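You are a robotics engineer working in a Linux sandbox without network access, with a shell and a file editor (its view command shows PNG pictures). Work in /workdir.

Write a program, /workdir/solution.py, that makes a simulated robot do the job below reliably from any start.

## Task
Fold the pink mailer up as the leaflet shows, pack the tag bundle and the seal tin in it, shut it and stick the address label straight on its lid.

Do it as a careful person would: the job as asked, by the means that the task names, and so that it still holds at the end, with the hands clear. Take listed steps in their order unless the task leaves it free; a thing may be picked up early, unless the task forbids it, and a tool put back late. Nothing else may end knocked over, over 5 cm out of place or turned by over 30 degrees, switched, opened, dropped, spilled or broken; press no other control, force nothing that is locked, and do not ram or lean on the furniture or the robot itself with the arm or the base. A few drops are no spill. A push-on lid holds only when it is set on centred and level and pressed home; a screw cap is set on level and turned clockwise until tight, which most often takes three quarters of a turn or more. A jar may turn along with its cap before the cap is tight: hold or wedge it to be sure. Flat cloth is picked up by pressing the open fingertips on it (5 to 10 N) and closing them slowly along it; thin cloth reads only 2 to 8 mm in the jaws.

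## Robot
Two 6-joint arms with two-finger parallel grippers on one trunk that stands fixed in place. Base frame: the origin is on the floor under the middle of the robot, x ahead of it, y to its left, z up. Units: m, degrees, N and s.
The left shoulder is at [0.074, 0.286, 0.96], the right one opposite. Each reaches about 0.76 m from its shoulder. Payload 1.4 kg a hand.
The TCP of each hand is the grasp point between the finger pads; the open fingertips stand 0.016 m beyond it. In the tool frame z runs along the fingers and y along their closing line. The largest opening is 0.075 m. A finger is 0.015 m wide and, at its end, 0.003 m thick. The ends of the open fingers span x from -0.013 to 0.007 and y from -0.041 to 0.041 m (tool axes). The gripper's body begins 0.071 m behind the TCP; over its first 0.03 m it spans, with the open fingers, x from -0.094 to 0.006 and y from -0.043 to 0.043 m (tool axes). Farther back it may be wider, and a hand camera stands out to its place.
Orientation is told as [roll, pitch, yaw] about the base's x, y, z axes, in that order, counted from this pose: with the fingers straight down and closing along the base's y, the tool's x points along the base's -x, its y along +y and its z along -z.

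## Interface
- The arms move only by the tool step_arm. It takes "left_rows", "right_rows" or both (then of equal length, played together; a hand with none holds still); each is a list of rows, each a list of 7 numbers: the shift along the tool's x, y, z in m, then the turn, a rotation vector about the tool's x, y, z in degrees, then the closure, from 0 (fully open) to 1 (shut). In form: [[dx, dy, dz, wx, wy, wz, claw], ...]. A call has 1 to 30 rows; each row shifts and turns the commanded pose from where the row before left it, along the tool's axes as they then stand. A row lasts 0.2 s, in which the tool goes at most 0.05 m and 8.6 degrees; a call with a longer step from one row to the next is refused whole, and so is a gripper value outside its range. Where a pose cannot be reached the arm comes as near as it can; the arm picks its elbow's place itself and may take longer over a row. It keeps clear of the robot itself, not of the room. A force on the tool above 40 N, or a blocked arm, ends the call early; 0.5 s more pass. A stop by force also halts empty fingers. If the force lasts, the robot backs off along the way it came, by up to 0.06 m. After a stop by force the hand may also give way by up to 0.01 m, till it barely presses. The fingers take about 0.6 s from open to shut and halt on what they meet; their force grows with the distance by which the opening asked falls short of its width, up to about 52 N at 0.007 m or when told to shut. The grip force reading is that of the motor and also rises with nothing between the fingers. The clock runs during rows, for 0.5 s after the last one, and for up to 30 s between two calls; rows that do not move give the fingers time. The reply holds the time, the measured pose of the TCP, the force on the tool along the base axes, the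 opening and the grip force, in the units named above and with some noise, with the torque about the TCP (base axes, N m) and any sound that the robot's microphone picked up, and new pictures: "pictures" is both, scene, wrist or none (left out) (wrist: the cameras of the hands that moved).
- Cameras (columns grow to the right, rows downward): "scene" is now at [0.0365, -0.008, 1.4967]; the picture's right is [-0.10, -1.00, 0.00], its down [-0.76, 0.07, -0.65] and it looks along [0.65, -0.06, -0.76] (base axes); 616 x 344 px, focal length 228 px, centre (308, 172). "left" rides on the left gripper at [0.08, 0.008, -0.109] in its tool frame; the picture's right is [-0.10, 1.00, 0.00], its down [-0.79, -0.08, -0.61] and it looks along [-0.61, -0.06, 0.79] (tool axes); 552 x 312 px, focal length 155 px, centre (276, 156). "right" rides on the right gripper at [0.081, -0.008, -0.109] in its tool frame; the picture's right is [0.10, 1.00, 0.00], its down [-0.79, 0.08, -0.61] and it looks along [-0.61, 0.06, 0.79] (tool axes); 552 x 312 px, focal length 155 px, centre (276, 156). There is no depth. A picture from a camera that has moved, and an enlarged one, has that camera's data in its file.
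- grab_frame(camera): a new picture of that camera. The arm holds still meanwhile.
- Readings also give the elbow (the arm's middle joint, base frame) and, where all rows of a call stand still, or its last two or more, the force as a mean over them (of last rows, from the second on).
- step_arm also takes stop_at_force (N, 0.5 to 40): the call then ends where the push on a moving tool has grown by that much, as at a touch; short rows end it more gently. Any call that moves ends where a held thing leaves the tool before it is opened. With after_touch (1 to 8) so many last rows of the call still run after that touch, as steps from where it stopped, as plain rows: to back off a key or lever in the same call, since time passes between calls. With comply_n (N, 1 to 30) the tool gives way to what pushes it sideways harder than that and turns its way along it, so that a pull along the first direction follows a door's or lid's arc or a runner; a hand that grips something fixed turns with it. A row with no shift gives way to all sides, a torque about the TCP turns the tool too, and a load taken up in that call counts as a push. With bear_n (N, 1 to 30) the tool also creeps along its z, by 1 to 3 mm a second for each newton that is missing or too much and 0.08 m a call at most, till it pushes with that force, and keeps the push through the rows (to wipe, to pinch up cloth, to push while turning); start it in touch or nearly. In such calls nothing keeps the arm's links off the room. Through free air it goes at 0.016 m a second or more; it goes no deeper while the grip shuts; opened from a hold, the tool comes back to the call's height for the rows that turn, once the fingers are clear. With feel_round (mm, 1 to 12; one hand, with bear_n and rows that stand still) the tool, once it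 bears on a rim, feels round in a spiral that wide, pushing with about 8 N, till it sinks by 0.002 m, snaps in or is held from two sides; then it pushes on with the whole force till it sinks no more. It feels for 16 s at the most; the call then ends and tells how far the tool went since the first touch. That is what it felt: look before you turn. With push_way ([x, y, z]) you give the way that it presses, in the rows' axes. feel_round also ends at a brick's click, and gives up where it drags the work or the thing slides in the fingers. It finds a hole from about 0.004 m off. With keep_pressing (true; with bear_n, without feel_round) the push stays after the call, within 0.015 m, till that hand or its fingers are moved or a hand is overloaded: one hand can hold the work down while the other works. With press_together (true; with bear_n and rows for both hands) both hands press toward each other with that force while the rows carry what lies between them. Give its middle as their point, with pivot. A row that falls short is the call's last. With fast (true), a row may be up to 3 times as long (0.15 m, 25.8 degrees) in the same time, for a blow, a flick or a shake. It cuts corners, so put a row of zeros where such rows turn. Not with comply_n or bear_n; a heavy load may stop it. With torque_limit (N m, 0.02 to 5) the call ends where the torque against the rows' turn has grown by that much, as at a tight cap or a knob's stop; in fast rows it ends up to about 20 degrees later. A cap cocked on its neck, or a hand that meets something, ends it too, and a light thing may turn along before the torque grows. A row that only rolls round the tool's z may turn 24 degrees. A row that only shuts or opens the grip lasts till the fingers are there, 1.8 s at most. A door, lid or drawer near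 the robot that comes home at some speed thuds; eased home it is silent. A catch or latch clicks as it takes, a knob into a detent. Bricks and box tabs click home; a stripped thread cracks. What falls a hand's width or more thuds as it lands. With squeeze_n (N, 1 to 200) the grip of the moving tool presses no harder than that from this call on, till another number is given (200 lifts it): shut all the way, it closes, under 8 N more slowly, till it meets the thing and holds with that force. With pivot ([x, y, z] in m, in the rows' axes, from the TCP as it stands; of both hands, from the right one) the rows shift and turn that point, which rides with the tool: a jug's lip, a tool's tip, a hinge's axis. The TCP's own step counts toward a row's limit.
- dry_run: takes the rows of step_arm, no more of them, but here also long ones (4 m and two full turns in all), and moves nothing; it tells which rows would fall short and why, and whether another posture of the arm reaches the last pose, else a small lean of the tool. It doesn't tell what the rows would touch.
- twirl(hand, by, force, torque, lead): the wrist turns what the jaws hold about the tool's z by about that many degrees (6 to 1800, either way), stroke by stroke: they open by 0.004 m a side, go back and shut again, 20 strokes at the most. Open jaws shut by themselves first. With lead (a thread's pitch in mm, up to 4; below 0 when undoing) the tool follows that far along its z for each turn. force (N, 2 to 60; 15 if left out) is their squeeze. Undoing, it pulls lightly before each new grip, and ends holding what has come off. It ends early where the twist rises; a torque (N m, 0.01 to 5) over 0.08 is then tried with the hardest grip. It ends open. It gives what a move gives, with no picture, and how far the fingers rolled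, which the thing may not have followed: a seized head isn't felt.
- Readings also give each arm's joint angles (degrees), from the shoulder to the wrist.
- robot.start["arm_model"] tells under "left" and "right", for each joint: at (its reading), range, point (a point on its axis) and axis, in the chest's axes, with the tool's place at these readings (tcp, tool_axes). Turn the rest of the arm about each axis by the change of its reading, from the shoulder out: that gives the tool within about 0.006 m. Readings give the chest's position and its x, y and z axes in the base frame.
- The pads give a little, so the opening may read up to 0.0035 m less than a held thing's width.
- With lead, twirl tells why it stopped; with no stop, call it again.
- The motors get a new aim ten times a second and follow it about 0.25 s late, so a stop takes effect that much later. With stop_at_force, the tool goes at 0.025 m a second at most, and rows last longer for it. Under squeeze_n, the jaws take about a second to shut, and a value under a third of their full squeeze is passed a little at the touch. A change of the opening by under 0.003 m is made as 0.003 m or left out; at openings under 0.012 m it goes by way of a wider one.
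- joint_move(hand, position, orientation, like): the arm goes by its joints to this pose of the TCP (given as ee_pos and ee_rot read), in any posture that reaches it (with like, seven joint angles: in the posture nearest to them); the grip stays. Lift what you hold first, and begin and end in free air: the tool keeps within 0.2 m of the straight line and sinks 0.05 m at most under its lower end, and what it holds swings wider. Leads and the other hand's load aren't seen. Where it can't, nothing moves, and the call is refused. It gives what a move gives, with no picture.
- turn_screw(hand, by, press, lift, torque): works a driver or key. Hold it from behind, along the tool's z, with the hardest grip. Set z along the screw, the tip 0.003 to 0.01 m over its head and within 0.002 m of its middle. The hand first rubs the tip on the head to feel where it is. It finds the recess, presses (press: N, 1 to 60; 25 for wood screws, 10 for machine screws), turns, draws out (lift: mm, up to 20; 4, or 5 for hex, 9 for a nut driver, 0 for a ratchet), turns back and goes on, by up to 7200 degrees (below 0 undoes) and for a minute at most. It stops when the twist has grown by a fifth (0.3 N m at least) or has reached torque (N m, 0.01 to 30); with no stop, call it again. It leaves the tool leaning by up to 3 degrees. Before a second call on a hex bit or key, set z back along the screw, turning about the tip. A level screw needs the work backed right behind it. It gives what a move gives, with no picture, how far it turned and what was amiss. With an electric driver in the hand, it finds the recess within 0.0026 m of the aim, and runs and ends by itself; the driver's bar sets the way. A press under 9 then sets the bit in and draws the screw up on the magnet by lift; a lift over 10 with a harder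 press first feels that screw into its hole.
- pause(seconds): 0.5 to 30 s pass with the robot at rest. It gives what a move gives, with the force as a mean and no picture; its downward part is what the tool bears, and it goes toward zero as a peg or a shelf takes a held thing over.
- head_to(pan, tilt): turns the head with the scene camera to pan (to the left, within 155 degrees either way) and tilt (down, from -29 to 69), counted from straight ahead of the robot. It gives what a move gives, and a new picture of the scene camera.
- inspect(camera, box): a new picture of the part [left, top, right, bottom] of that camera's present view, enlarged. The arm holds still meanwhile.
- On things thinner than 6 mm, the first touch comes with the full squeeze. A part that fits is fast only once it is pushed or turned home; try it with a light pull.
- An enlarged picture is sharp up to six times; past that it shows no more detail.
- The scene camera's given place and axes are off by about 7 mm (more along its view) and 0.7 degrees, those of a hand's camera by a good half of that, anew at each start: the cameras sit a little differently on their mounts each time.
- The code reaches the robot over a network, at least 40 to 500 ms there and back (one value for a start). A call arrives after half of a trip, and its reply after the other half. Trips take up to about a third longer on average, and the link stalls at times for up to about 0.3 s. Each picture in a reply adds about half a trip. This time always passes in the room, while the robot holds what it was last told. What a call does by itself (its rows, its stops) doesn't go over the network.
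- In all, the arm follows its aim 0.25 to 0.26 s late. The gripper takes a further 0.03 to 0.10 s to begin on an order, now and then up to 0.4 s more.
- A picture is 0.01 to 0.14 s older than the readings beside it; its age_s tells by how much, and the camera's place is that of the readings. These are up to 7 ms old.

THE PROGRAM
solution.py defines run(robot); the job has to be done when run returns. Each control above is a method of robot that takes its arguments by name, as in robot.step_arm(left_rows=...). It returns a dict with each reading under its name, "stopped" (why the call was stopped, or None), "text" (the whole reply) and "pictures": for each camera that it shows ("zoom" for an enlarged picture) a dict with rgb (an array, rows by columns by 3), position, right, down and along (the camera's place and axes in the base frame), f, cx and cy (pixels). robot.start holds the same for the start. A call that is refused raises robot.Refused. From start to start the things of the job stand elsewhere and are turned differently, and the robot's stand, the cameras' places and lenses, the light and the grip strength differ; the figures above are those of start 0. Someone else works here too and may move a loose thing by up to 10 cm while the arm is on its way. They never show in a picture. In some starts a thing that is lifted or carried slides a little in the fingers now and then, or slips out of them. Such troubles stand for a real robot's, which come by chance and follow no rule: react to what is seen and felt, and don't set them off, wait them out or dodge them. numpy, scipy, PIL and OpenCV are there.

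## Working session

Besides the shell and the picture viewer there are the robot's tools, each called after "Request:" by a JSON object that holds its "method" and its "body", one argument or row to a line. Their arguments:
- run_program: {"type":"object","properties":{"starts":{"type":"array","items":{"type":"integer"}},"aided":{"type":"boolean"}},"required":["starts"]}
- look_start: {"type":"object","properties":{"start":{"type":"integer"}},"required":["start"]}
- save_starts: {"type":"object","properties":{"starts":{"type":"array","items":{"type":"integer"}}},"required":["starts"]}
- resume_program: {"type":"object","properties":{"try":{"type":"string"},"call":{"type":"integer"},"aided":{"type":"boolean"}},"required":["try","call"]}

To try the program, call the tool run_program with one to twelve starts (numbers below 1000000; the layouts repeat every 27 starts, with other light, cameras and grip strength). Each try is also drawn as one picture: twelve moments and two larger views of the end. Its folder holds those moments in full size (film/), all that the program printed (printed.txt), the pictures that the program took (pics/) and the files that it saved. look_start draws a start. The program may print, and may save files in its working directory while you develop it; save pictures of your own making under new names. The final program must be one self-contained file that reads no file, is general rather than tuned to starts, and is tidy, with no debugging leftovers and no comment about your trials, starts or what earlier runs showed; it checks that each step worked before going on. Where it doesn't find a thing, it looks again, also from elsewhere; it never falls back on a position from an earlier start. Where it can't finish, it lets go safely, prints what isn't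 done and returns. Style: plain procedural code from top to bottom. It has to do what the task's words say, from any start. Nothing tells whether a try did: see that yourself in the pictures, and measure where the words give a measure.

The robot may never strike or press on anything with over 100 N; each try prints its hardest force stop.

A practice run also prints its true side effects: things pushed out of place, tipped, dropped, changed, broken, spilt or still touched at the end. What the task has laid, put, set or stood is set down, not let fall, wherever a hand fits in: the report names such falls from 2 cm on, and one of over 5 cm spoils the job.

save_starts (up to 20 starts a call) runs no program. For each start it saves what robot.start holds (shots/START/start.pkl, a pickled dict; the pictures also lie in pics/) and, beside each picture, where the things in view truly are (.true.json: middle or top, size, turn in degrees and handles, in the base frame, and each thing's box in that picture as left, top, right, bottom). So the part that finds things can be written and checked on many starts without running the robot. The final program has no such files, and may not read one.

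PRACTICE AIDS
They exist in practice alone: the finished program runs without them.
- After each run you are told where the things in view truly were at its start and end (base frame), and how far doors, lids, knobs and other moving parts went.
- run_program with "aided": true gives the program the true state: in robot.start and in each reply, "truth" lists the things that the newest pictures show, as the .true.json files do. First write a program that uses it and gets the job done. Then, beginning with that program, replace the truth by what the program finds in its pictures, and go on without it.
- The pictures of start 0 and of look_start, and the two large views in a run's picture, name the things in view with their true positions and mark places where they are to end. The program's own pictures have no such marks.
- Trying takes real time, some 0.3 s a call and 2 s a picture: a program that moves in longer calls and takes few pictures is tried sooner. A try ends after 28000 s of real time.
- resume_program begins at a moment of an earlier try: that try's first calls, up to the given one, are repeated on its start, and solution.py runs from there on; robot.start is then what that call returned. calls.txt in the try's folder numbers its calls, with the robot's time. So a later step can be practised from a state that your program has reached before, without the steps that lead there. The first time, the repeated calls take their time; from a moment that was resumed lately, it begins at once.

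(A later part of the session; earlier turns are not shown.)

```bash
cd /workdir; cat src/h_acts.py
```

```text
#= Looking, and trying until it is done
def look(*moved,others=(),tilt=0.01):
    """Fit the mailer to a new picture. The creases named may have any angle."""
    guess=S['box']; others=[*others,*S.pop('maybe',())]; cam=snapshot(*middle_of(guess,S['head'])); box,quality=estimate([guess,*others],cam,moved,tilt)
    log_if(quality['share']<0.65,'poor look %.2f'%quality['share'],true_text(box))
    if quality['share']<0.65 and all(map(is_parked,HANDS)):
        lost=quality['share']<(0.5 if S['locked'] else 0.62); near=find_mailer(guess,snapshot(),90 if S['seen'] else 180) if lost else box
        others+=[level(box)]+([] if S['locked'] else [tipped(level(guess),angle,back=angle) for angle in (15,30,45,60)]); cam=snapshot(*middle_of(near,S['head']))
        box,quality=max([(box,quality),estimate([near,*others],cam,[*moved,*('back','lid','front')*lost],3)],key=lambda option:likeness(option[0],cam))
    S['box']=box if tilt>1 or tilt_of(box)>8 else level(box); S['seen']=quality['share']>0.5
    log_look(cam,[guess,*others],moved,tilt,quality)
def check_mailer():
    """Look past the arms, whether the mailer still lies where it did."""
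    before=S['box']; look()
    if S['seen'] and not lies_near(before,0.015,7): raise RuntimeError('the mailer has moved')
    S['box']=before
def put_back(hand):
    """Set what the hand carries down where it was taken."""
    stance=S[hand]['load']; S[hand]['load']=None; tip,R=S[hand]['goal']
    go(hand,(np.maximum(tip,(stance[0]+0.08)*Z-[1,1,0]),R,1)); travel(hand,lifted_by(stance,0.08,1),0.05); go(hand,lifted_by(stance,0.001,1),step=0.01,hold=1); go(hand,stance,hold=3)
def succeeds(what,action,*arguments):
    try: action(*arguments); return True
    except Exception as snag: print('While trying to %s: %s.'%(what,snag)); log('SNAG',what,':',snag); log_trace(snag); return False
def open_up(hand):
    arm=S[hand]; go(hand,(None,None,None))
    if arm['load']: put_back(hand)
    if arm['grip'] or opening(hand)>0.003: go(hand,(None,None,0.3 if arm['grip'] else closure(opening(hand)+0.018)),hold=3,squeeze_n=200)
def withdraw(hand,outward):
    """Draw the hand back and up, with this share of a step out to its own side, and park it."""
    tip,R=S[hand]['goal']; ways=[lift*Z-R[:,2] for lift in (0,0.7,2)]+[2*Z,2*Z+X]
    ends=[tip+0.06*unit(way+(outward+more)*SIDE[hand]*Y) for more in (0,0.3) for way in ways]
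    poses=[tip_pose(hand,np.clip(joints(hand,end,R),LOW+3,HIGH-3)) for end in ends]; S[hand]['grip']=None
    go(hand,(*cheapest([(trouble(hand,*pose,1,around(hand),0.04)+k/5,pose) for k,pose in enumerate(poses)])[1],None),squeeze_n=200); park(hand)
def let_go():
    """Take both hands off whatever they touch, and park them."""
    for outward in (0,0.7,2,4):
        for hand in sorted(HANDS,key=lambda hand:S[hand]['grip'] is not None):
            if not is_parked(hand): succeeds('let go',open_up,hand); succeeds('draw back',withdraw,hand,outward)
def attempt(what,action,*arguments,moved=()):
    """Act, step back and look."""
    log('==',what)
    if not (succeeds(what,action,*arguments) and succeeds('step back',park)): let_go()
    look(*moved)
def insist(what,done,action,*arguments,moved=(),tries=4):
    for _ in range(tries):
        if done(): return
        attempt(what,action,*arguments,moved=moved)
    if not done(): raise RuntimeError('could not '+what)
def bent(name,least): return lambda:S['seen'] and S['box'][name]>least
def set_flap(name,least,wish,action,moved):
    """Fold a flap in to the least angle, and try twice more for the wished one."""
    insist('fold the '+name,bent(name,least),at_home,action,name,moved=moved)
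    for _ in range(2):
        if S['box'][name]<wish: attempt('fold the %s farther'%name,at_home,action,name,moved=moved)
#= Holding the mailer
def fingertips(claw):
    half=CORNERS/[1,2,1]; apart=Y*(0.0015+0.0375*(1-claw))
    return np.r_[half+apart,half-apart]
def best_stance(hand,tips,axes,claw,things,extra=0):
    fine=reachable(hand,tips,axes)>2; tips,axes,extra=tips[fine],axes[fine],np.broadcast_to(extra,fine.shape)[fine]
    if not fine.any(): return np.inf,None
    back=tips-0.045*axes[:,:,2]; cost=trouble(hand,tips,axes,claw,thinned(things),0.022)+extra+1+axes[:,2,2]
    cost+=shortfall(reachable(hand,back,axes),6)+shortfall(headroom(hand,back,axes,claw),0.008); k=cost.argmin()
    return cost[k],(tips[k],axes[k],claw)
def plan_press(hand,points,things,tilts=(0,18,32,45)):
    """The shut fingertips set on one of these points."""
    axes=leanings(tilts,8); lowest=(CORNERS@axes[:,2].T).min(0)[:,None]*Z
    return cheapest([best_stance(hand,point-lowest,axes,1,things,rank/5) for rank,point in enumerate(points)])
def plan_hold(hand,spots,things):
    """The fingertips set on the flat card; wide apart if there is room, so that it cannot turn."""
    box=S['box']; axes=np.array([turn(Z,a)@turn(Y,lean)@DOWN for a in range(0,360,15) for lean in range(-45,46,15)])
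    lowest=(fingertips(0.1)@axes[:,2].T).min(0)[:,None]*Z; span=np.abs(axes[:,:,1]@box['R'])*35; points=[spot(box,'base',x,y,0.75) for x,y in spots]
    cost,shut=plan_press(hand,points,things)
    return cheapest([(cost+18,shut)]+[best_stance(hand,point-lowest,axes,0.1,things,abs(x)/40+shortfall(inside_edge(point)-span[:,1]/1000,0.03)+99*((abs(y)+span[:,1]>44)|(abs(x)+span[:,0]>195))) for point,(x,y) in zip(points,spots)])
def hover(hand,stance,height=0.008):
    above=(stance[0]+height*Z,*stance[1:3]); travel(hand,drawn_back(above,0.035)); go(hand,above); settle(hand,2)
def touch_down(hand,stance,force,step=0.008):
    """Lower the hand until it bears on something; how far above the stance that is."""
    go(hand,[(*stance[:3],-part*force*Z) for part in (0,0.25,0.5,0.75,1)],step=step,hold=1); rise=-lag(hand)[2]
    for _ in range(3):
        if lag(hand)[2]<0.004: break
        go(hand,(*lifted_by(stance,rise),-force*Z),step=0.004,hold=1); rise-=lag(hand)[2]
    log('touch',hand,round(rise*1000))
    return rise
def hold(hand,stance,force=11,height=0.008):
    hover(hand,stance,height); go(hand,[(*stance,-Z*part) for part in (0,1,1.5,*np.linspace(2.2,force,7))],step=0.004)
    log_lag(hand,'hold')
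def plan_prop(hand,xs,angle,things):
    """Open jaws with one fingertip on the base and the other against the back wall, best nearer the far ear."""
    box=dict(S['box'],back=angle); normal=frames(box)['back'][0][:,2]; line=STANCES[:,:,1]@box['R']; line*=np.sign(line[:,2:]); options=[]
    fine=(line[:,2]>0.34)&(line[:,2]<0.6)&(line[:,1]>0.6); axes,line=STANCES[fine],line[fine]@box['R'].T; backward=box['R'][:,1]
    for rank,x in enumerate(xs):
        tips=spot(box,'base',x,0,0.75)-(fingertips(0)@axes[:,2].T).min(0)[:,None]*Z
        tips+=((spot(box,'back',0,56,0.75)-tips)@normal-(normal@axes@fingertips(0).T).min(1))[:,None]*backward/(backward@normal)
        beyond=np.abs((tips+0.039*line-box['p'])@box['R'][:,0])>0.072
        room=np.minimum(gap(hand,tips,axes,0,card(box,branch('lid'))),gap(hand,tips-line*0.0375*0.45,axes,0.45,card(S['box'],branch('back')))+0.004)
        options.append(best_stance(hand,tips,axes,0,things,rank/5+99*beyond+shortfall(room,0.012)+3*ramp(SIDE[hand]*line@box['R'][:,0],0.35,-0.2)))
    return cheapest(options)
def narrowed(stance,claw):
    """A stance of open jaws, closed so that the lower finger stays where it is."""
    tip,R=stance[:2]
    return tip-R[:,1]*np.sign(R[2,1])*0.0375*claw,R,claw
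def gripping(box,grip,claw=1):
    """The stance of a grip, which is a panel's name and the jaws' place and axes on that panel."""
    R,p=frames(box)[grip[0]]
    return p+R@grip[1],R@grip[2],claw
def grip_at(box,name,stance):
    R,p=frames(box)[name]
    return name,(stance[0]-p)@R,R.T@stance[1]
def wall_grip(x,lean,roll): return 'front',np.array([x/1000,-0.088,0]),turn(X,90)@turn(Y,lean)@turn(Z,roll)@DOWN
def entry_of(box,grip,**angles):
    """Open jaws before and astride a panel, set as if its crease had this angle."""
    stance=gripping(box,grip)[0],gripping(dict(box,**angles),grip)[1],0.45
    return [drawn_back(stance,0.05),stance]
def wall_entry(grip): return entry_of(S['box'],grip,front=max(S['box']['front'],70))
def plan_grip(hand,xs,states,things,leans=(15,25,35,45)):
    """A grip on the front wall that can follow the mailer through these states."""
    near=np.r_[raised(card(S['box'],all_but('front'))),S['room']]; things=thinned(things); options=[]
    for rank,x in enumerate(xs):
        for lean,roll in [(lean,roll) for lean in leans for roll in (0,180)]:
            grip=wall_grip(x,-SIDE[hand]*lean,roll); cost=3*worst(hand,wall_entry(grip),near,0.018)+worst(hand,[gripping(state,grip) for state in states],things,0.022)
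            options.append((cost+rank/5+abs(lean)/60,grip))
    return cheapest(options)
def plan_side_grip(hand,states,things):
    """A grip on this hand's locked side wall that can follow the mailer through these states."""
    near=np.r_[raised(card(S['box'],all_but(*side_parts(hand)))),S['room']]; things=thinned(things); options=[]
    for y,lean,roll in [(y,lean,roll) for y in (0,-15) for lean in (10,20,30,40) for roll in (90,-90)]:
        grip='base',np.array([-83.4*SIDE[hand],y,32])/1000,turn(X,lean)@turn(Z,roll)@DOWN
        options.append((3*worst(hand,wall_entry(grip),near,0.018)+worst(hand,[gripping(state,grip) for state in states],things,0.022)+lean/60-y/30,grip))
    return cheapest(options)
def check_grip(hand):
    if opening(hand)<0.0004: raise RuntimeError('the %s jaws are empty'%hand)
def take(hand,grip,entry):
    travel(hand,entry[0]); go(hand,entry[1]); settle(hand)
    S[hand]['grip']=grip; go(hand,(None,None,1),hold=2); log('grip',hand,grip[0],grip[1],'opening',opening(hand))
    check_grip(hand)
def grip_wall(hand,grip): take(hand,grip,wall_entry(grip))
def carry(hand,states,force=0,hold=1):
    """Take the gripped mailer through these states, and then bear down with force."""
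    way=[gripping(state,S[hand]['grip']) for state in states]; forces=np.unique(np.linspace(min(force,-S[hand]['push'][2]),force,4))
    go(hand,[(*stance,-forces[0]*Z) for stance in way]+[(*way[-1],-more*Z) for more in forces[1:]],step=0.012,swing=4,hold=hold); S['box']=dict(states[-1]); check_grip(hand)
def release(hand):
    go(hand,(None,None,1)); go(hand,(None,None,0.3),hold=2); S[hand]['grip']=None; back_off(hand,0.055)
#= Bending a crease with a fingertip
def springs_back_to(angle): return max(0,0.6*(angle-12))
def crease_moment(name,rest,angle):
    """About the moment in N m that bends a crease from rest to this angle."""
    return np.ptp(PANELS[name]['outline']@PANELS[name]['axis'])*np.clip((angle-rest)/(12+max(rest,0)/1.5),0,1)
def standoff(point,axes,normal,balls):
    """How far from a panel the fingertip is when it touches, and how much sooner the wedge does."""
    faces=WEDGE[:,:3]@np.swapaxes(axes,-1,-2); rate=(faces@normal+1e-9)[...,None]; crossing=(WEDGE[:,3:]-faces@(balls[:,:3]-point).T)/rate
    leave=np.where(rate>0,crossing,np.inf).min(-2); hit=leave>np.where(rate<0,crossing,-np.inf).max(-2); own=(normal@axes@CORNERS.T).max(-1)
    return own+CARD/2,np.maximum(0,np.where(hit,leave,0).max(-1)-own)
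def off_panel(tip,normal): return np.maximum(tip-0.012*normal,[-1,-1,DESK+0.008])
def smoothest(hand,stations):
    """One stance from each station, so that the sum of costs and joint travel is least."""
    angles=[joints(hand,tips,axes)*[1,1,1,1,1,0.7] for tips,axes,*_ in stations]; total=stations[0][2]; links_back=[]
    for before,after,station in zip(angles,angles[1:],stations[1:]):
        step=total+cdist(after,before,'sqeuclidean')/30**2; links_back.append(step.argmin(1)); total=step.min(1)+station[2]
    picks=[total.argmin()]
    for link in links_back[::-1]: picks.insert(0,link[picks[0]])
    return total.min(),picks
def plan_push(hand,crease,spots,states,moments,leave_at,side=1,things=NOTHING):
    """A fingertip's way that pushes one of the spots, which may wander in y, through these states."""
    still=[n for n in NAMES if np.allclose(card(states[0],[n]),card(states[-1],[n]))]; moving=[card(state,all_but(*still)) for state in states]
    things=thinned(np.r_[raised(card(states[0],still)),S['room'],things]); options=[]
    for rank,(name,x,ys) in enumerate(spots):
        stations=[]
        for k,(state,own) in enumerate(zip(states,moving)):
            y=ys(state) if callable(ys) else ys; lever=np.linalg.norm(np.cross([x/1000,y/1000,0]-PANELS[crease]['hinge'],PANELS[crease]['axis']))
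            point,normal=spot(state,name,x,y),side*frames(state)[name][0][:,2]; axes=STANCES[reachable(hand,point,STANCES)>1]
            if not len(axes): break
            near,sooner=standoff(point,axes,normal,own); tips=point-normal*(near+sooner)[:,None]
            cost=trouble(hand,tips,axes,1,things)+shortfall(gap(hand,tips,axes,1,own,False),0.02)+(sooner/0.007)**2+shortfall(tips[:,2]-DESK,0.006)+1-axes[:,:,2]@unit([0.3,-0.4*SIDE[hand],-1])
            if k in (0,leave_at): off=off_panel(tips,normal); cost+=trouble(hand,off-0.045*axes[:,:,2],axes,1,np.r_[things,own],0.012)+shortfall(headroom(hand,off,axes,1),0.015)
            stations.append((tips,axes,cost,normal,lever))
        else:
            cost,picks=smoothest(hand,stations); options.append((cost/len(states)+rank/8,[(s[0][i],s[1][i],*s[3:]) for s,i in zip(stations,picks)]))
    cost,line=cheapest(options)
    if line is None: raise RuntimeError('the %s hand cannot reach the %s'%(hand,spots[0][0]))
    way=[(tip,R,1,normal*moment/lever) for (tip,R,normal,lever),moment in zip(line,moments)]
    def away(tip,R,normal,_): return [drawn_back((off_panel(tip,normal),R,1),far) for far in (0,0.045)]
    easing=[(*way[k][:3],way[k][3]*max(0,k-leave_at-1)/(len(way)-leave_at)/2) for k in range(len(way)-2,leave_at-1,-1)]
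    return cost,dict(enter=away(*line[0])[::-1],way=way,leave=easing+away(*line[leave_at]),swept=raised(np.concatenate(moving)))
def bending(box,name,angle):
    """The mailer while one crease is pushed to an angle; the lid gives way when it passes the push on."""
    give=np.interp(angle,[60,100,150],[15,4,-8]) if 'wing' in name else 6*(name=='back')
    return dict(box,lid=box['lid']+give*ramp(angle-box[name],0,20),**{name:angle}) if give else dict(box,**{name:angle})
def plan_fold(hand,box,name,spots,top,things=NOTHING):
    angles=np.linspace(box[name],top,max(3,int((top-box[name])/18)+2)); leave_at=max(0,np.sum(angles<springs_back_to(top)-5)-1)
    return plan_push(hand,name,spots,[bending(box,name,a) for a in angles],[crease_moment(name,box[name],a) for a in angles],leave_at,1,things)
def plan_pair(hand,box,name,spots,top,holder):
    """Plan a fold together with the other hand's hold or grip; either may have first choice of the room."""
    def folding(held): return plan_fold(hand,box,name,spots,top,sweep(OTHER[hand],[gripping(box,held) if isinstance(held[0],str) else held]))
    def holding(plan,arm): return holder(np.r_[sweep(hand,plan['way']+plan['leave']) if arm else NOTHING,plan['swept'],S['room']])
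    alone=plan_fold(hand,box,name,spots,top)[1]; cost,held=holding(alone,True); more,plan=folding(held); options=[(cost+more,(held,plan))]; log('pair %.1f+%.1f'%(cost,more))
    if cost+more>6: more,plan=folding(holding(alone,False)[1]); cost,held=holding(plan,True); options.append((cost+more,(held,plan))); log('or %.1f+%.1f'%(cost,more))
    return affordable(cheapest(options),'fold the '+name,65)
def enter(hand,plan):
    travel(hand,plan['enter'][0]); go(hand,plan['enter'][1],step=0.012); settle(hand)
def lean_in(hand,most=4):
    """Push harder, by at most so many newtons, while the fingertip stays behind its aim."""
    push=S[hand]['push']
    if not push.any(): return
    give=np.radians(np.sum((unit(push)@jacobian(hand,S[hand]['q']))**2/STIFFNESS)); more=0
    for _ in range(3):
        behind=lag(hand)@unit(push)
        if behind<0.002 or more>=most: break
        more=min(most,more+behind/give); go(hand,(None,None,None,push+more*unit(push)),hold=1)
def bend(hand,plan,most=4):
    go(hand,plan['way'],step=0.012,hold=1); lean_in(hand,most); wait(5); log_lag(hand,'bend'); log_peek(); go(hand,plan['leave'],step=0.015)
def follow(hand,way,most,sliding=False):
    """Go through the stances two at a time, pushing toward where the fingertip should be."""
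    more=np.zeros(3)
    for k in range(0,len(way),2):
        go(hand,[(*stance[:3],stance[3]+more) for stance in way[k:k+2]],step=0.01); J=jacobian(hand,S[hand]['q']); behind=lag(hand)*[1,1,not sliding]
        more=more+0.7*np.linalg.solve(np.radians(J/STIFFNESS@J.T)+0.002*np.eye(3),behind); more*=min(1,most/np.linalg.norm(more))
```

```bash
cd /workdir; cat src/e_plan.py; cat src/b_arm.py
```

```text
#= Keeping clear
# The hand in tool axes from the fingertip: a wedge of fingers, a block, and balls behind it.
FINGER=np.array([(x,3+0.3*d,-d) for d in (0,15,35,60,85) for x in (6,0.5-0.49*d,-5-0.98*d)])/1000
BODY=np.array([(x,y,-d) for x in (6,-27,-60,-94) for y in (-43,0,43) for d in (87,117)])/1000
BALLS=np.array([(-44,0,-130),(-44,0,-160),(85,0,-133),(50,0,-150),(15,0,-155),(-44,0,-182)])/1000
RADII=np.array([33,36,25,16,18]+[40]*11)/1000
WEDGE=np.array([(1,0,0,6),(-1,0,0.98,5),(0,1,0.3,3),(0,-1,0.3,3),(0,0,1,0),(0,0,-1,87)])/[1,1,1,1000]
CORNERS=np.array([(x,y,0) for x in (-5,6) for y in (-3,3)])/1000
NOTHING=np.zeros((0,4))
def carried(points,tip,R): return tip[...,None,:]+points@np.swapaxes(R,-1,-2)
def arm_balls(hand,tip,R):
    q=np.radians(joints(hand,tip,R)); upper,_,pitch=np.moveaxis(np.cumsum(q[...,1:4],-1),-1,0)[...,None]
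    out=np.stack([np.cos(q[...,0]),np.sin(q[...,0]),0*q[...,0]],-1); near=carried(BALLS,tip,R); centre=near[...,-1,:]
    elbow=shoulder(hand)+out*(0.02+0.264*np.sin(upper))+Z*0.264*np.cos(upper); wrist=centre-0.074*(out*np.cos(pitch)-Z*np.sin(pitch))
    motor=centre+0.045*(out*np.sin(pitch)+Z*np.cos(pitch))
    arm=np.linspace(wrist,elbow,6,axis=-2),np.linspace(shoulder(hand),elbow,5,axis=-2)[...,1:4,:]
    return thick(np.concatenate([near,motor[...,None,:],*arm],-2),RADII)
def shape(hand,tip,R,claw):
    finger=FINGER+[0,0.0375*(1-claw),0]
    return np.concatenate([thick(carried(np.r_[finger,finger*[1,-1,1],BODY],tip,R)),arm_balls(hand,tip,R)],-2)
def gap(hand,tip,R,claw,things,fingers=True):
    """The distance from the hand and forearm, in one or many poses, to the nearest thing."""
    x,y,z=np.moveaxis((things[:,:3]-tip[...,None,:])@R*1000,-1,0); y=np.abs(y); beside=y-37.5*(1-claw)
    near=np.max([x-6,-94-x,y-43,z+87,-117-z],0)
    if fingers: near=np.minimum(near,np.max([x-6,(0.98*z-5-x)/1.4,-beside,(beside-3+0.3*z)/1.04,z,-z-87],0))
    balls=arm_balls(hand,tip,R); apart=cdist(balls[...,:3].reshape(-1,3),things[:,:3]).reshape(*balls.shape[:-1],-1)
    return (np.minimum(near/1000,(apart-RADII[:,None]).min(-2))-things[:,3]).min(-1,initial=1)
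def headroom(hand,tip,R,claw):
    """The distance to the robot's own mounting plate, and of all but the fingertips to the desk."""
    balls=shape(hand,tip,R,claw); x,_,z,radius=np.moveaxis(balls,-1,0); at_tip=np.linalg.norm(balls[...,:3]-tip[...,None,:],axis=-1)<0.065
    ahead,above=x-S[hand]['plate'],np.abs(z-0.825)-0.05; plate=np.hypot(np.maximum(ahead,0),np.maximum(above,0))+np.minimum(np.maximum(ahead,above),0)-radius
    return np.minimum((z-radius+at_tip).min(-1)-DESK+0.012*(tip[...,2]<DESK),plate.min(-1))
def thinned(things): return things[np.unique(np.round(things/0.012),axis=0,return_index=True)[1]]
def sweep(hand,stances):
    """The room that an arm takes up in these stances; the robot keeps widest of the wrist."""
    balls=np.concatenate([shape(hand,*s[:3]) for s in stances]); balls[:,3]+=np.where(balls[:,3]==RADII[-1],0.024,0.01)
    return balls
def around(hand):
    """The other hand and the things on the desk."""
    other=OTHER[hand]
    return np.r_[sweep(other,[(*S[other]['goal'],S[other]['claw'])]),S['room']]
def shortfall(value,wish): return np.maximum(0,1-value/wish)**2*10
def trouble(hand,tip,R,claw,things,wish=0.02):
    """What a stance costs: nothing if it is well within reach and clear of all."""
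    return shortfall(reachable(hand,tip,R),12)+3*shortfall(headroom(hand,tip,R,claw),0.02)+shortfall(gap(hand,tip,R,claw,things),wish)
def worst(hand,stances,things,wish=0.02):
    tips,axes,claws=map(np.array,zip(*[s[:3] for s in stances]))
    return max(trouble(hand,tips[claws==c],axes[claws==c],c,things,wish).max() for c in set(claws))
def cheapest(options): return min(options,key=lambda option:option[0],default=(np.inf,None))
def affordable(option,what,limit=25):
    """The plan of a (cost, plan) pair. Where nothing roomier turns up, a tighter one will do next time."""
    log(what,'cost %.1f'%option[0])
    if option[0]>limit+12*min(S['refused'].count(what),2): S['refused'].append(what); raise RuntimeError('found no room to '+what)
    return option[1]
def leanings(tilts,rolls):
    """Tool axes that lean from straight down by these angles, to all sides and rolled all round."""
    sides=[(tilt,side) for tilt in tilts for side in np.linspace(0,360,max(1,round(tilt*0.45)),endpoint=False)]
    return np.array([rotation(tilt*turn(Z,side)[:,0])@turn(Z,roll)@DOWN for tilt,side in sides for roll in np.arange(rolls)*360/rolls])
STANCES=leanings((0,13,26,39,52,65,75),18)
def route(hand,tip,R,claw,margin):
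    """Stances that lead by the joints to this one, keeping the margin except where an end lies closer."""
    things=np.r_[card(S['box']),around(hand)]; first,last=joints(hand,*S[hand]['goal']),joints(hand,tip,R); chance=np.random.default_rng(0)
    def room(q):
        pose=tip_pose(hand,q)
        return min(gap(hand,*pose,claw,things),headroom(hand,*pose,claw),pose[0][2]-DESK)
    def apart(a,b): return np.abs((b-a)*[1,1,1,0.5,0.4,0.25]).max()
    ends=[(q,room(q)) for q in (first,last)]
    def clear(q,k): return room(q)>min(margin,*(near+0.002*(1-k/400)*apart(q,end) for end,near in ends))-0.004-k*2e-5
    def free(way,k):
        steps=np.concatenate([np.linspace(a,b,int(apart(a,b)/2.5)+3)[1:-1] for a,b in zip(way,way[1:])])
        return all(clear(q,k) for q in chance.permutation(steps))
    if free([first,last],0): return [(tip,R,claw)]
    for k in range(450):
        scatter=0.6+k/250; shares=([0.5],[0.05,0.95],[0.2],[0.8],[0.2,0.8])[k%5]
        stops=[np.clip(first+share*(last-first)+scatter*chance.normal([0,-8,-8,10,0,0],[12,10,12,15,12,10]),LOW+3,HIGH-3) for share in shares]
        if all(clear(q,k) and reachable(hand,*tip_pose(hand,q))>2 for q in stops) and free([first,*stops,last],k):
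            log_if(k>100,'route',k)
            return [(*tip_pose(hand,q),claw) for q in stops]+[(tip,R,claw)]
    raise RuntimeError('found no free way for the %s hand'%hand)
def go(hand,way,**options): move({hand:way},**options)
def travel(hand,stance,margin=0.025): go(hand,route(hand,*stance[:3],margin),by_joints=True)
def drawn_back(stance,distance): return stance[0]-distance*stance[1][:,2],*stance[1:3]
def lifted_by(stance,height,claw=None): return stance[0]+height*Z,stance[1],claw or stance[2]
def back_off(hand,distance=0.045):
    stance=(*S[hand]['goal'],None); go(hand,[stance,drawn_back(stance,distance)])
def parked(hand): return np.array([0.27,0.48*SIDE[hand],1.0]),turn(Z,25*SIDE[hand])@turn(Y,-10)@DOWN,1
def is_parked(hand): return np.linalg.norm(S[hand]['goal'][0]-parked(hand)[0])<0.001
def park(*hands):
    """Take the hands out of the way; open jaws stay open, so that they catch nothing."""
    for hand in hands or HANDS:
        if not is_parked(hand): travel(hand,(*parked(hand)[:2],S[hand]['claw']))
#= The arms
HANDS=('left','right')
OTHER={'left':'right','right':'left'}
SIDE={'left':1,'right':-1}
DOWN=np.diag([-1.,1,-1])
AHEAD=np.array([[0.,0,1],[0,1,0],[-1,0,0]])
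TIP=np.array([0,0,0.016])
WRIST_TO_TCP=np.array([0.0441,0,0.1663])
LOW=np.array([-140,-30,-86,-87,-87,-117.])
HIGH=np.array([140,115,83,87,87,117.])
# How far friction keeps each joint behind its aim, and its stiffness in N m a degree.
FRICTION=np.array([0.22,0.6,0.42,0.28,0.42,0.42])
STIFFNESS=np.radians([80,80,80,10,10,10.])
# An arm's flaws: six joint offsets, three sags, the first joint's play, the camera's mount.
USUAL_FLAWS=np.r_[np.zeros(6),0.15,0.4,0,-0.2,np.zeros(6)]
FLAW_SPREAD=np.r_[0.8,1.5,1.5,2,2,2.5,0.15,0.3,0.4,0.06,[0.003]*3,[0.35]*3]
def shoulder(hand): return np.array([0.06,0.3*SIDE[hand],0.96])
def links(hand,q):
    """Elbow, wrist, the wrist's last joint and the tool axes at these joint angles."""
    upper,fore,pitch=np.radians(np.cumsum(q[1:4])); swing=turn(Z,q[0])
    elbow=np.array([0.02+0.264*np.sin(upper),0,0.264*np.cos(upper)])
    wrist=elbow+[0.245*np.cos(fore)+0.06*np.sin(fore),0,0.06*np.cos(fore)-0.245*np.sin(fore)]
    centre=wrist+[0.074*np.cos(pitch),0,-0.074*np.sin(pitch)]
    R=swing@turn(Y,np.degrees(pitch))@turn(Z,q[4])@turn(X,q[5])@AHEAD
    return *(shoulder(hand)+swing@point for point in (elbow,wrist,centre)),R
def tip_pose(hand,q):
    *_,centre,R=links(hand,q)
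    return centre+R@(WRIST_TO_TCP+TIP),R
def solve(hand,tip,R):
    """Joint angles for one or many poses, and how far the elbow is stretched (1 is straight)."""
    d=tip-R@(WRIST_TO_TCP+TIP)-shoulder(hand); swing=np.arctan2(d[...,1],d[...,0]); c,s=np.cos(swing)[...,None],np.sin(swing)[...,None]
    out,across=c*R[...,0,:]+s*R[...,1,:],c*R[...,1,:]-s*R[...,0,:]
    pitch=(np.arctan2(-R[...,2,2],out[...,2])+1.6)%(2*np.pi)-1.6; yaw=np.arcsin(np.clip(across[...,2],-1,1)); roll=np.arctan2(across[...,0],across[...,1])
    far=np.hypot(d[...,0],d[...,1])-0.02-0.074*np.cos(pitch); high=d[...,2]+0.074*np.sin(pitch); fore=np.hypot(0.245,0.06)
    stretch=(far**2+high**2-0.264**2-fore**2)/(2*0.264*fore); bend=np.arccos(np.clip(stretch,-1,1))
    upper=np.arctan2(far,high)-np.arctan2(fore*np.sin(bend),0.264+fore*np.cos(bend)); elbow=bend-np.arctan2(0.245,0.06)
    return np.degrees(np.stack([swing,upper,elbow,pitch-upper-elbow,yaw,roll],-1)),stretch
def joints(hand,tip,R): return solve(hand,tip,R)[0]
def reachable(hand,tip,R):
    """Degrees left to the nearest limit of the arm; negative where it cannot reach."""
    q,stretch=solve(hand,tip,R)
    return np.minimum(np.minimum(q-LOW,HIGH-q).min(-1),(0.96-stretch)*100)
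def jacobian(hand,q):
    """The fingertip's shift for each radian of each joint."""
    return np.array([tip_pose(hand,q+step)[0]-tip_pose(hand,q)[0] for step in 0.01*np.eye(6)]).T/np.radians(0.01)
def true_joints(hand,q,flaws,sense):
    """Where the joints truly are when they read q, after moving in this sense."""
    elbow,wrist,centre,R=links(hand,q); swing=turn(Z,q[0]); body=centre+0.065*R[:,2]
    at_wrist=9.81*(0.8*centre+0.7*body-1.5*wrist)@swing[:,0]; at_elbow=at_wrist+9.81*2*(wrist-elbow)@swing[:,0]
    at_yaw=-6.9*(body-centre)@np.cross(Z,swing@turn(Y,q[1:4].sum())@Z)
    return q+flaws[:6]+[flaws[9]*sense[0],0,*flaws[6:9]*[at_elbow,at_wrist,at_yaw],0]
def reading(hand):
    R=Rotation.from_euler('xyz',S['reply'][hand+'_ee_rot'],degrees=True).as_matrix()@DOWN
    return S['reply'][hand+'_ee_pos']+R@TIP,R
def where(hand):
    arm=S[hand]
    return tip_pose(hand,true_joints(hand,joints(hand,*reading(hand)),arm['flaws'],arm['sense']))
def wanted(hand,tip,R):
    """The joint readings at which the fingertip truly has this pose."""
    arm=S[hand]; q=target=joints(hand,tip,R)
    for _ in range(2): q=q+target-true_joints(hand,q,arm['flaws'],arm['sense'])
    return q
def take_stock(hand):
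    """Plan on from where the hand is."""
    S[hand].update(told=reading(hand),q=joints(hand,*reading(hand)),goal=where(hand),push=np.zeros(3))
def begin(robot):
    S.update(robot=robot,reply=robot.start,heard='',seen=True,locked=set(),packed=set(),goods={},tried=[],refused=[],room=NOTHING)
    for hand in HANDS:
        S[hand]=dict(claw=0.,sense=np.zeros(6),bias=np.zeros(6),flaws=USUAL_FLAWS,plate=0.164,grip=None,load=None,leans=0); take_stock(hand)
def aim(hand,q,claw):
    """The command that brings the soft joints to q, against friction and the wanted push."""
    arm=S[hand]
    if arm['push'].any():
        J=jacobian(hand,q); give=arm['push']@J/STIFFNESS; q=q+give*min(1,0.085/np.linalg.norm(J@np.radians(give)))
    arm.update(sense=np.clip(arm['sense']+(q-arm['q'])/0.25,-1,1),q=q,claw=claw)
    return *tip_pose(hand,np.clip(q+arm['bias']+FRICTION*arm['sense'],LOW-0.8,HIGH+0.8)),claw
def row(a,b,claw):
    shift=(b[0]-b[1]@TIP-a[0]+a[1]@TIP)@a[1]
    return [*map(float,shift),*map(float,rotation_vector(a[1].T@b[1])),float(claw)]
def row_count(a,b):
    whole=row(a,b,0)
    return 1+int(max(np.linalg.norm(whole[:3])/0.046,np.linalg.norm(whole[3:6])/8.5))
def play(aims,hold=0,**options):
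    """Send the hands' aims in calls of up to 30 rows, and rest on the last for hold rows."""
    total=max(map(len,aims.values()))+hold; done=0; spare=8; slower=1
    while done<total:
        rows={hand:[] for hand in aims}; owners=[]
        for k in range(done,total):
            goals={hand:line[min(k,len(line)-1)] for hand,line in aims.items()}; count=slower*max(row_count(S[hand]['told'],goal) for hand,goal in goals.items()); slower=1
            if owners and len(owners)+count>30: break
            for hand,goal in goals.items():
                poses=[between(S[hand]['told'],goal,share) for share in np.linspace(0,1,count+1)]
                rows[hand]+=[row(a,b,goal[2]) for a,b in zip(poses,poses[1:])]; S[hand]['told']=goal[:2]
            owners+=[k]*count
        try: reply=S['reply']=S['robot'].step_arm(**{hand+'_rows':rows[hand] for hand in rows},**options); done=owners[-1]+1
        except S['robot'].Refused as refusal: reply=dict(text='',stopped=str(refusal))
        S['heard']+=' '.join(re.findall('heard: .*',reply['text']))
        short=re.search(r'row (\d+): [^;]*; short by ([\d.]+) m and ([\d.]+) deg',reply['text']); slipped=re.search(r'row (\d+).*left the tool',str(reply['stopped']))
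        near_miss=short and not reply['stopped'] and float(short[2])<0.012 and float(short[3])<8
        if slipped or (near_miss and spare):
            # Both end the call and reset the hands' aims; card that slides off a finger does no harm.
            log_if(short,'SHORT',short and short[0])
            for hand in HANDS: aims.setdefault(hand,[(*S[hand]['told'],S[hand]['claw'])]); S[hand]['told']=reading(hand)
            done=owners[min(int((slipped or short)[1]),len(owners))-1]+(not slipped); spare-=not slipped; slower=3
        elif reply['stopped'] or 'out of reach' in reply['text']:
            log('STOP',[line for line in reply['text'].split('\n') if 'reach' in line])
            for hand in HANDS: take_stock(hand)
            raise RuntimeError('the arms were stopped: %s'%(reply['stopped'] or 'out of reach'))
def move(ways,step=0.025,swing=6,hold=0,by_joints=False,**options):
    """Take each hand through a stance or a list of them; None keeps a part as it is."""
    ways={hand:way if isinstance(way,list) else [way] for hand,way in ways.items()}; aims={hand:[] for hand in ways}
    for k in range(max(map(len,ways.values()))):
        legs={}
        for hand,way in ways.items():
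            arm=S[hand]; stance=way[min(k,len(way)-1)]; tip,R,claw=(old if new is None else new for old,new in zip((*arm['goal'],arm['claw']),stance))
            legs[hand]=(arm['goal'],(tip,R),claw,stance[3] if len(stance)>3 else np.zeros(3))
            log_if(reachable(hand,tip,R)<0 or headroom(hand,tip,R,claw)<0.002,'!! reach',hand,tip,reachable(hand,tip,R),headroom(hand,tip,R,claw))
        count=int(np.ceil(max(max(np.linalg.norm(b[0]-a[0])/step,np.linalg.norm(rotation_vector(a[1].T@b[1]))/swing,1) for a,b,*_ in legs.values())))
        for hand,(a,b,claw,push) in legs.items():
            arm=S[hand]; first,last,old_push=arm['q'],wanted(hand,*b),arm['push']; parts=max(count,int(np.abs(last-first).max()/swing)*by_joints)
            for share in np.arange(1,parts+1)/parts:
                arm['push']=old_push+share*(push-old_push)
                aims[hand].append(aim(hand,first+share*(last-first) if by_joints else wanted(hand,*between(a,b,share)),claw))
            arm['goal']=b
    play(aims,hold,**options)
def settle(hand,tries=1):
    """In free air, take out what the joints still fall short."""
    arm=S[hand]
    for _ in range(tries):
        if np.linalg.norm(where(hand)[0]-arm['goal'][0])<0.001: break
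        q=wanted(hand,*arm['goal']); error=q-joints(hand,*reading(hand)); clear=np.abs(error)>0.12
        arm['bias']=np.clip(arm['bias']+np.where(clear&(error*arm['sense']<0),0.6,1)*error,-3,3); arm['q']=q-2*error*clear
        play({hand:[aim(hand,q,arm['claw'])]})
def lag(hand): return S[hand]['goal'][0]-where(hand)[0]
def opening(hand): return S['reply'][hand+'_finger_gap']
def closure(width): return float(np.clip(1-width/0.075,0,1))
def wait(seconds): S['reply']=S['robot'].pause(seconds=seconds)
```

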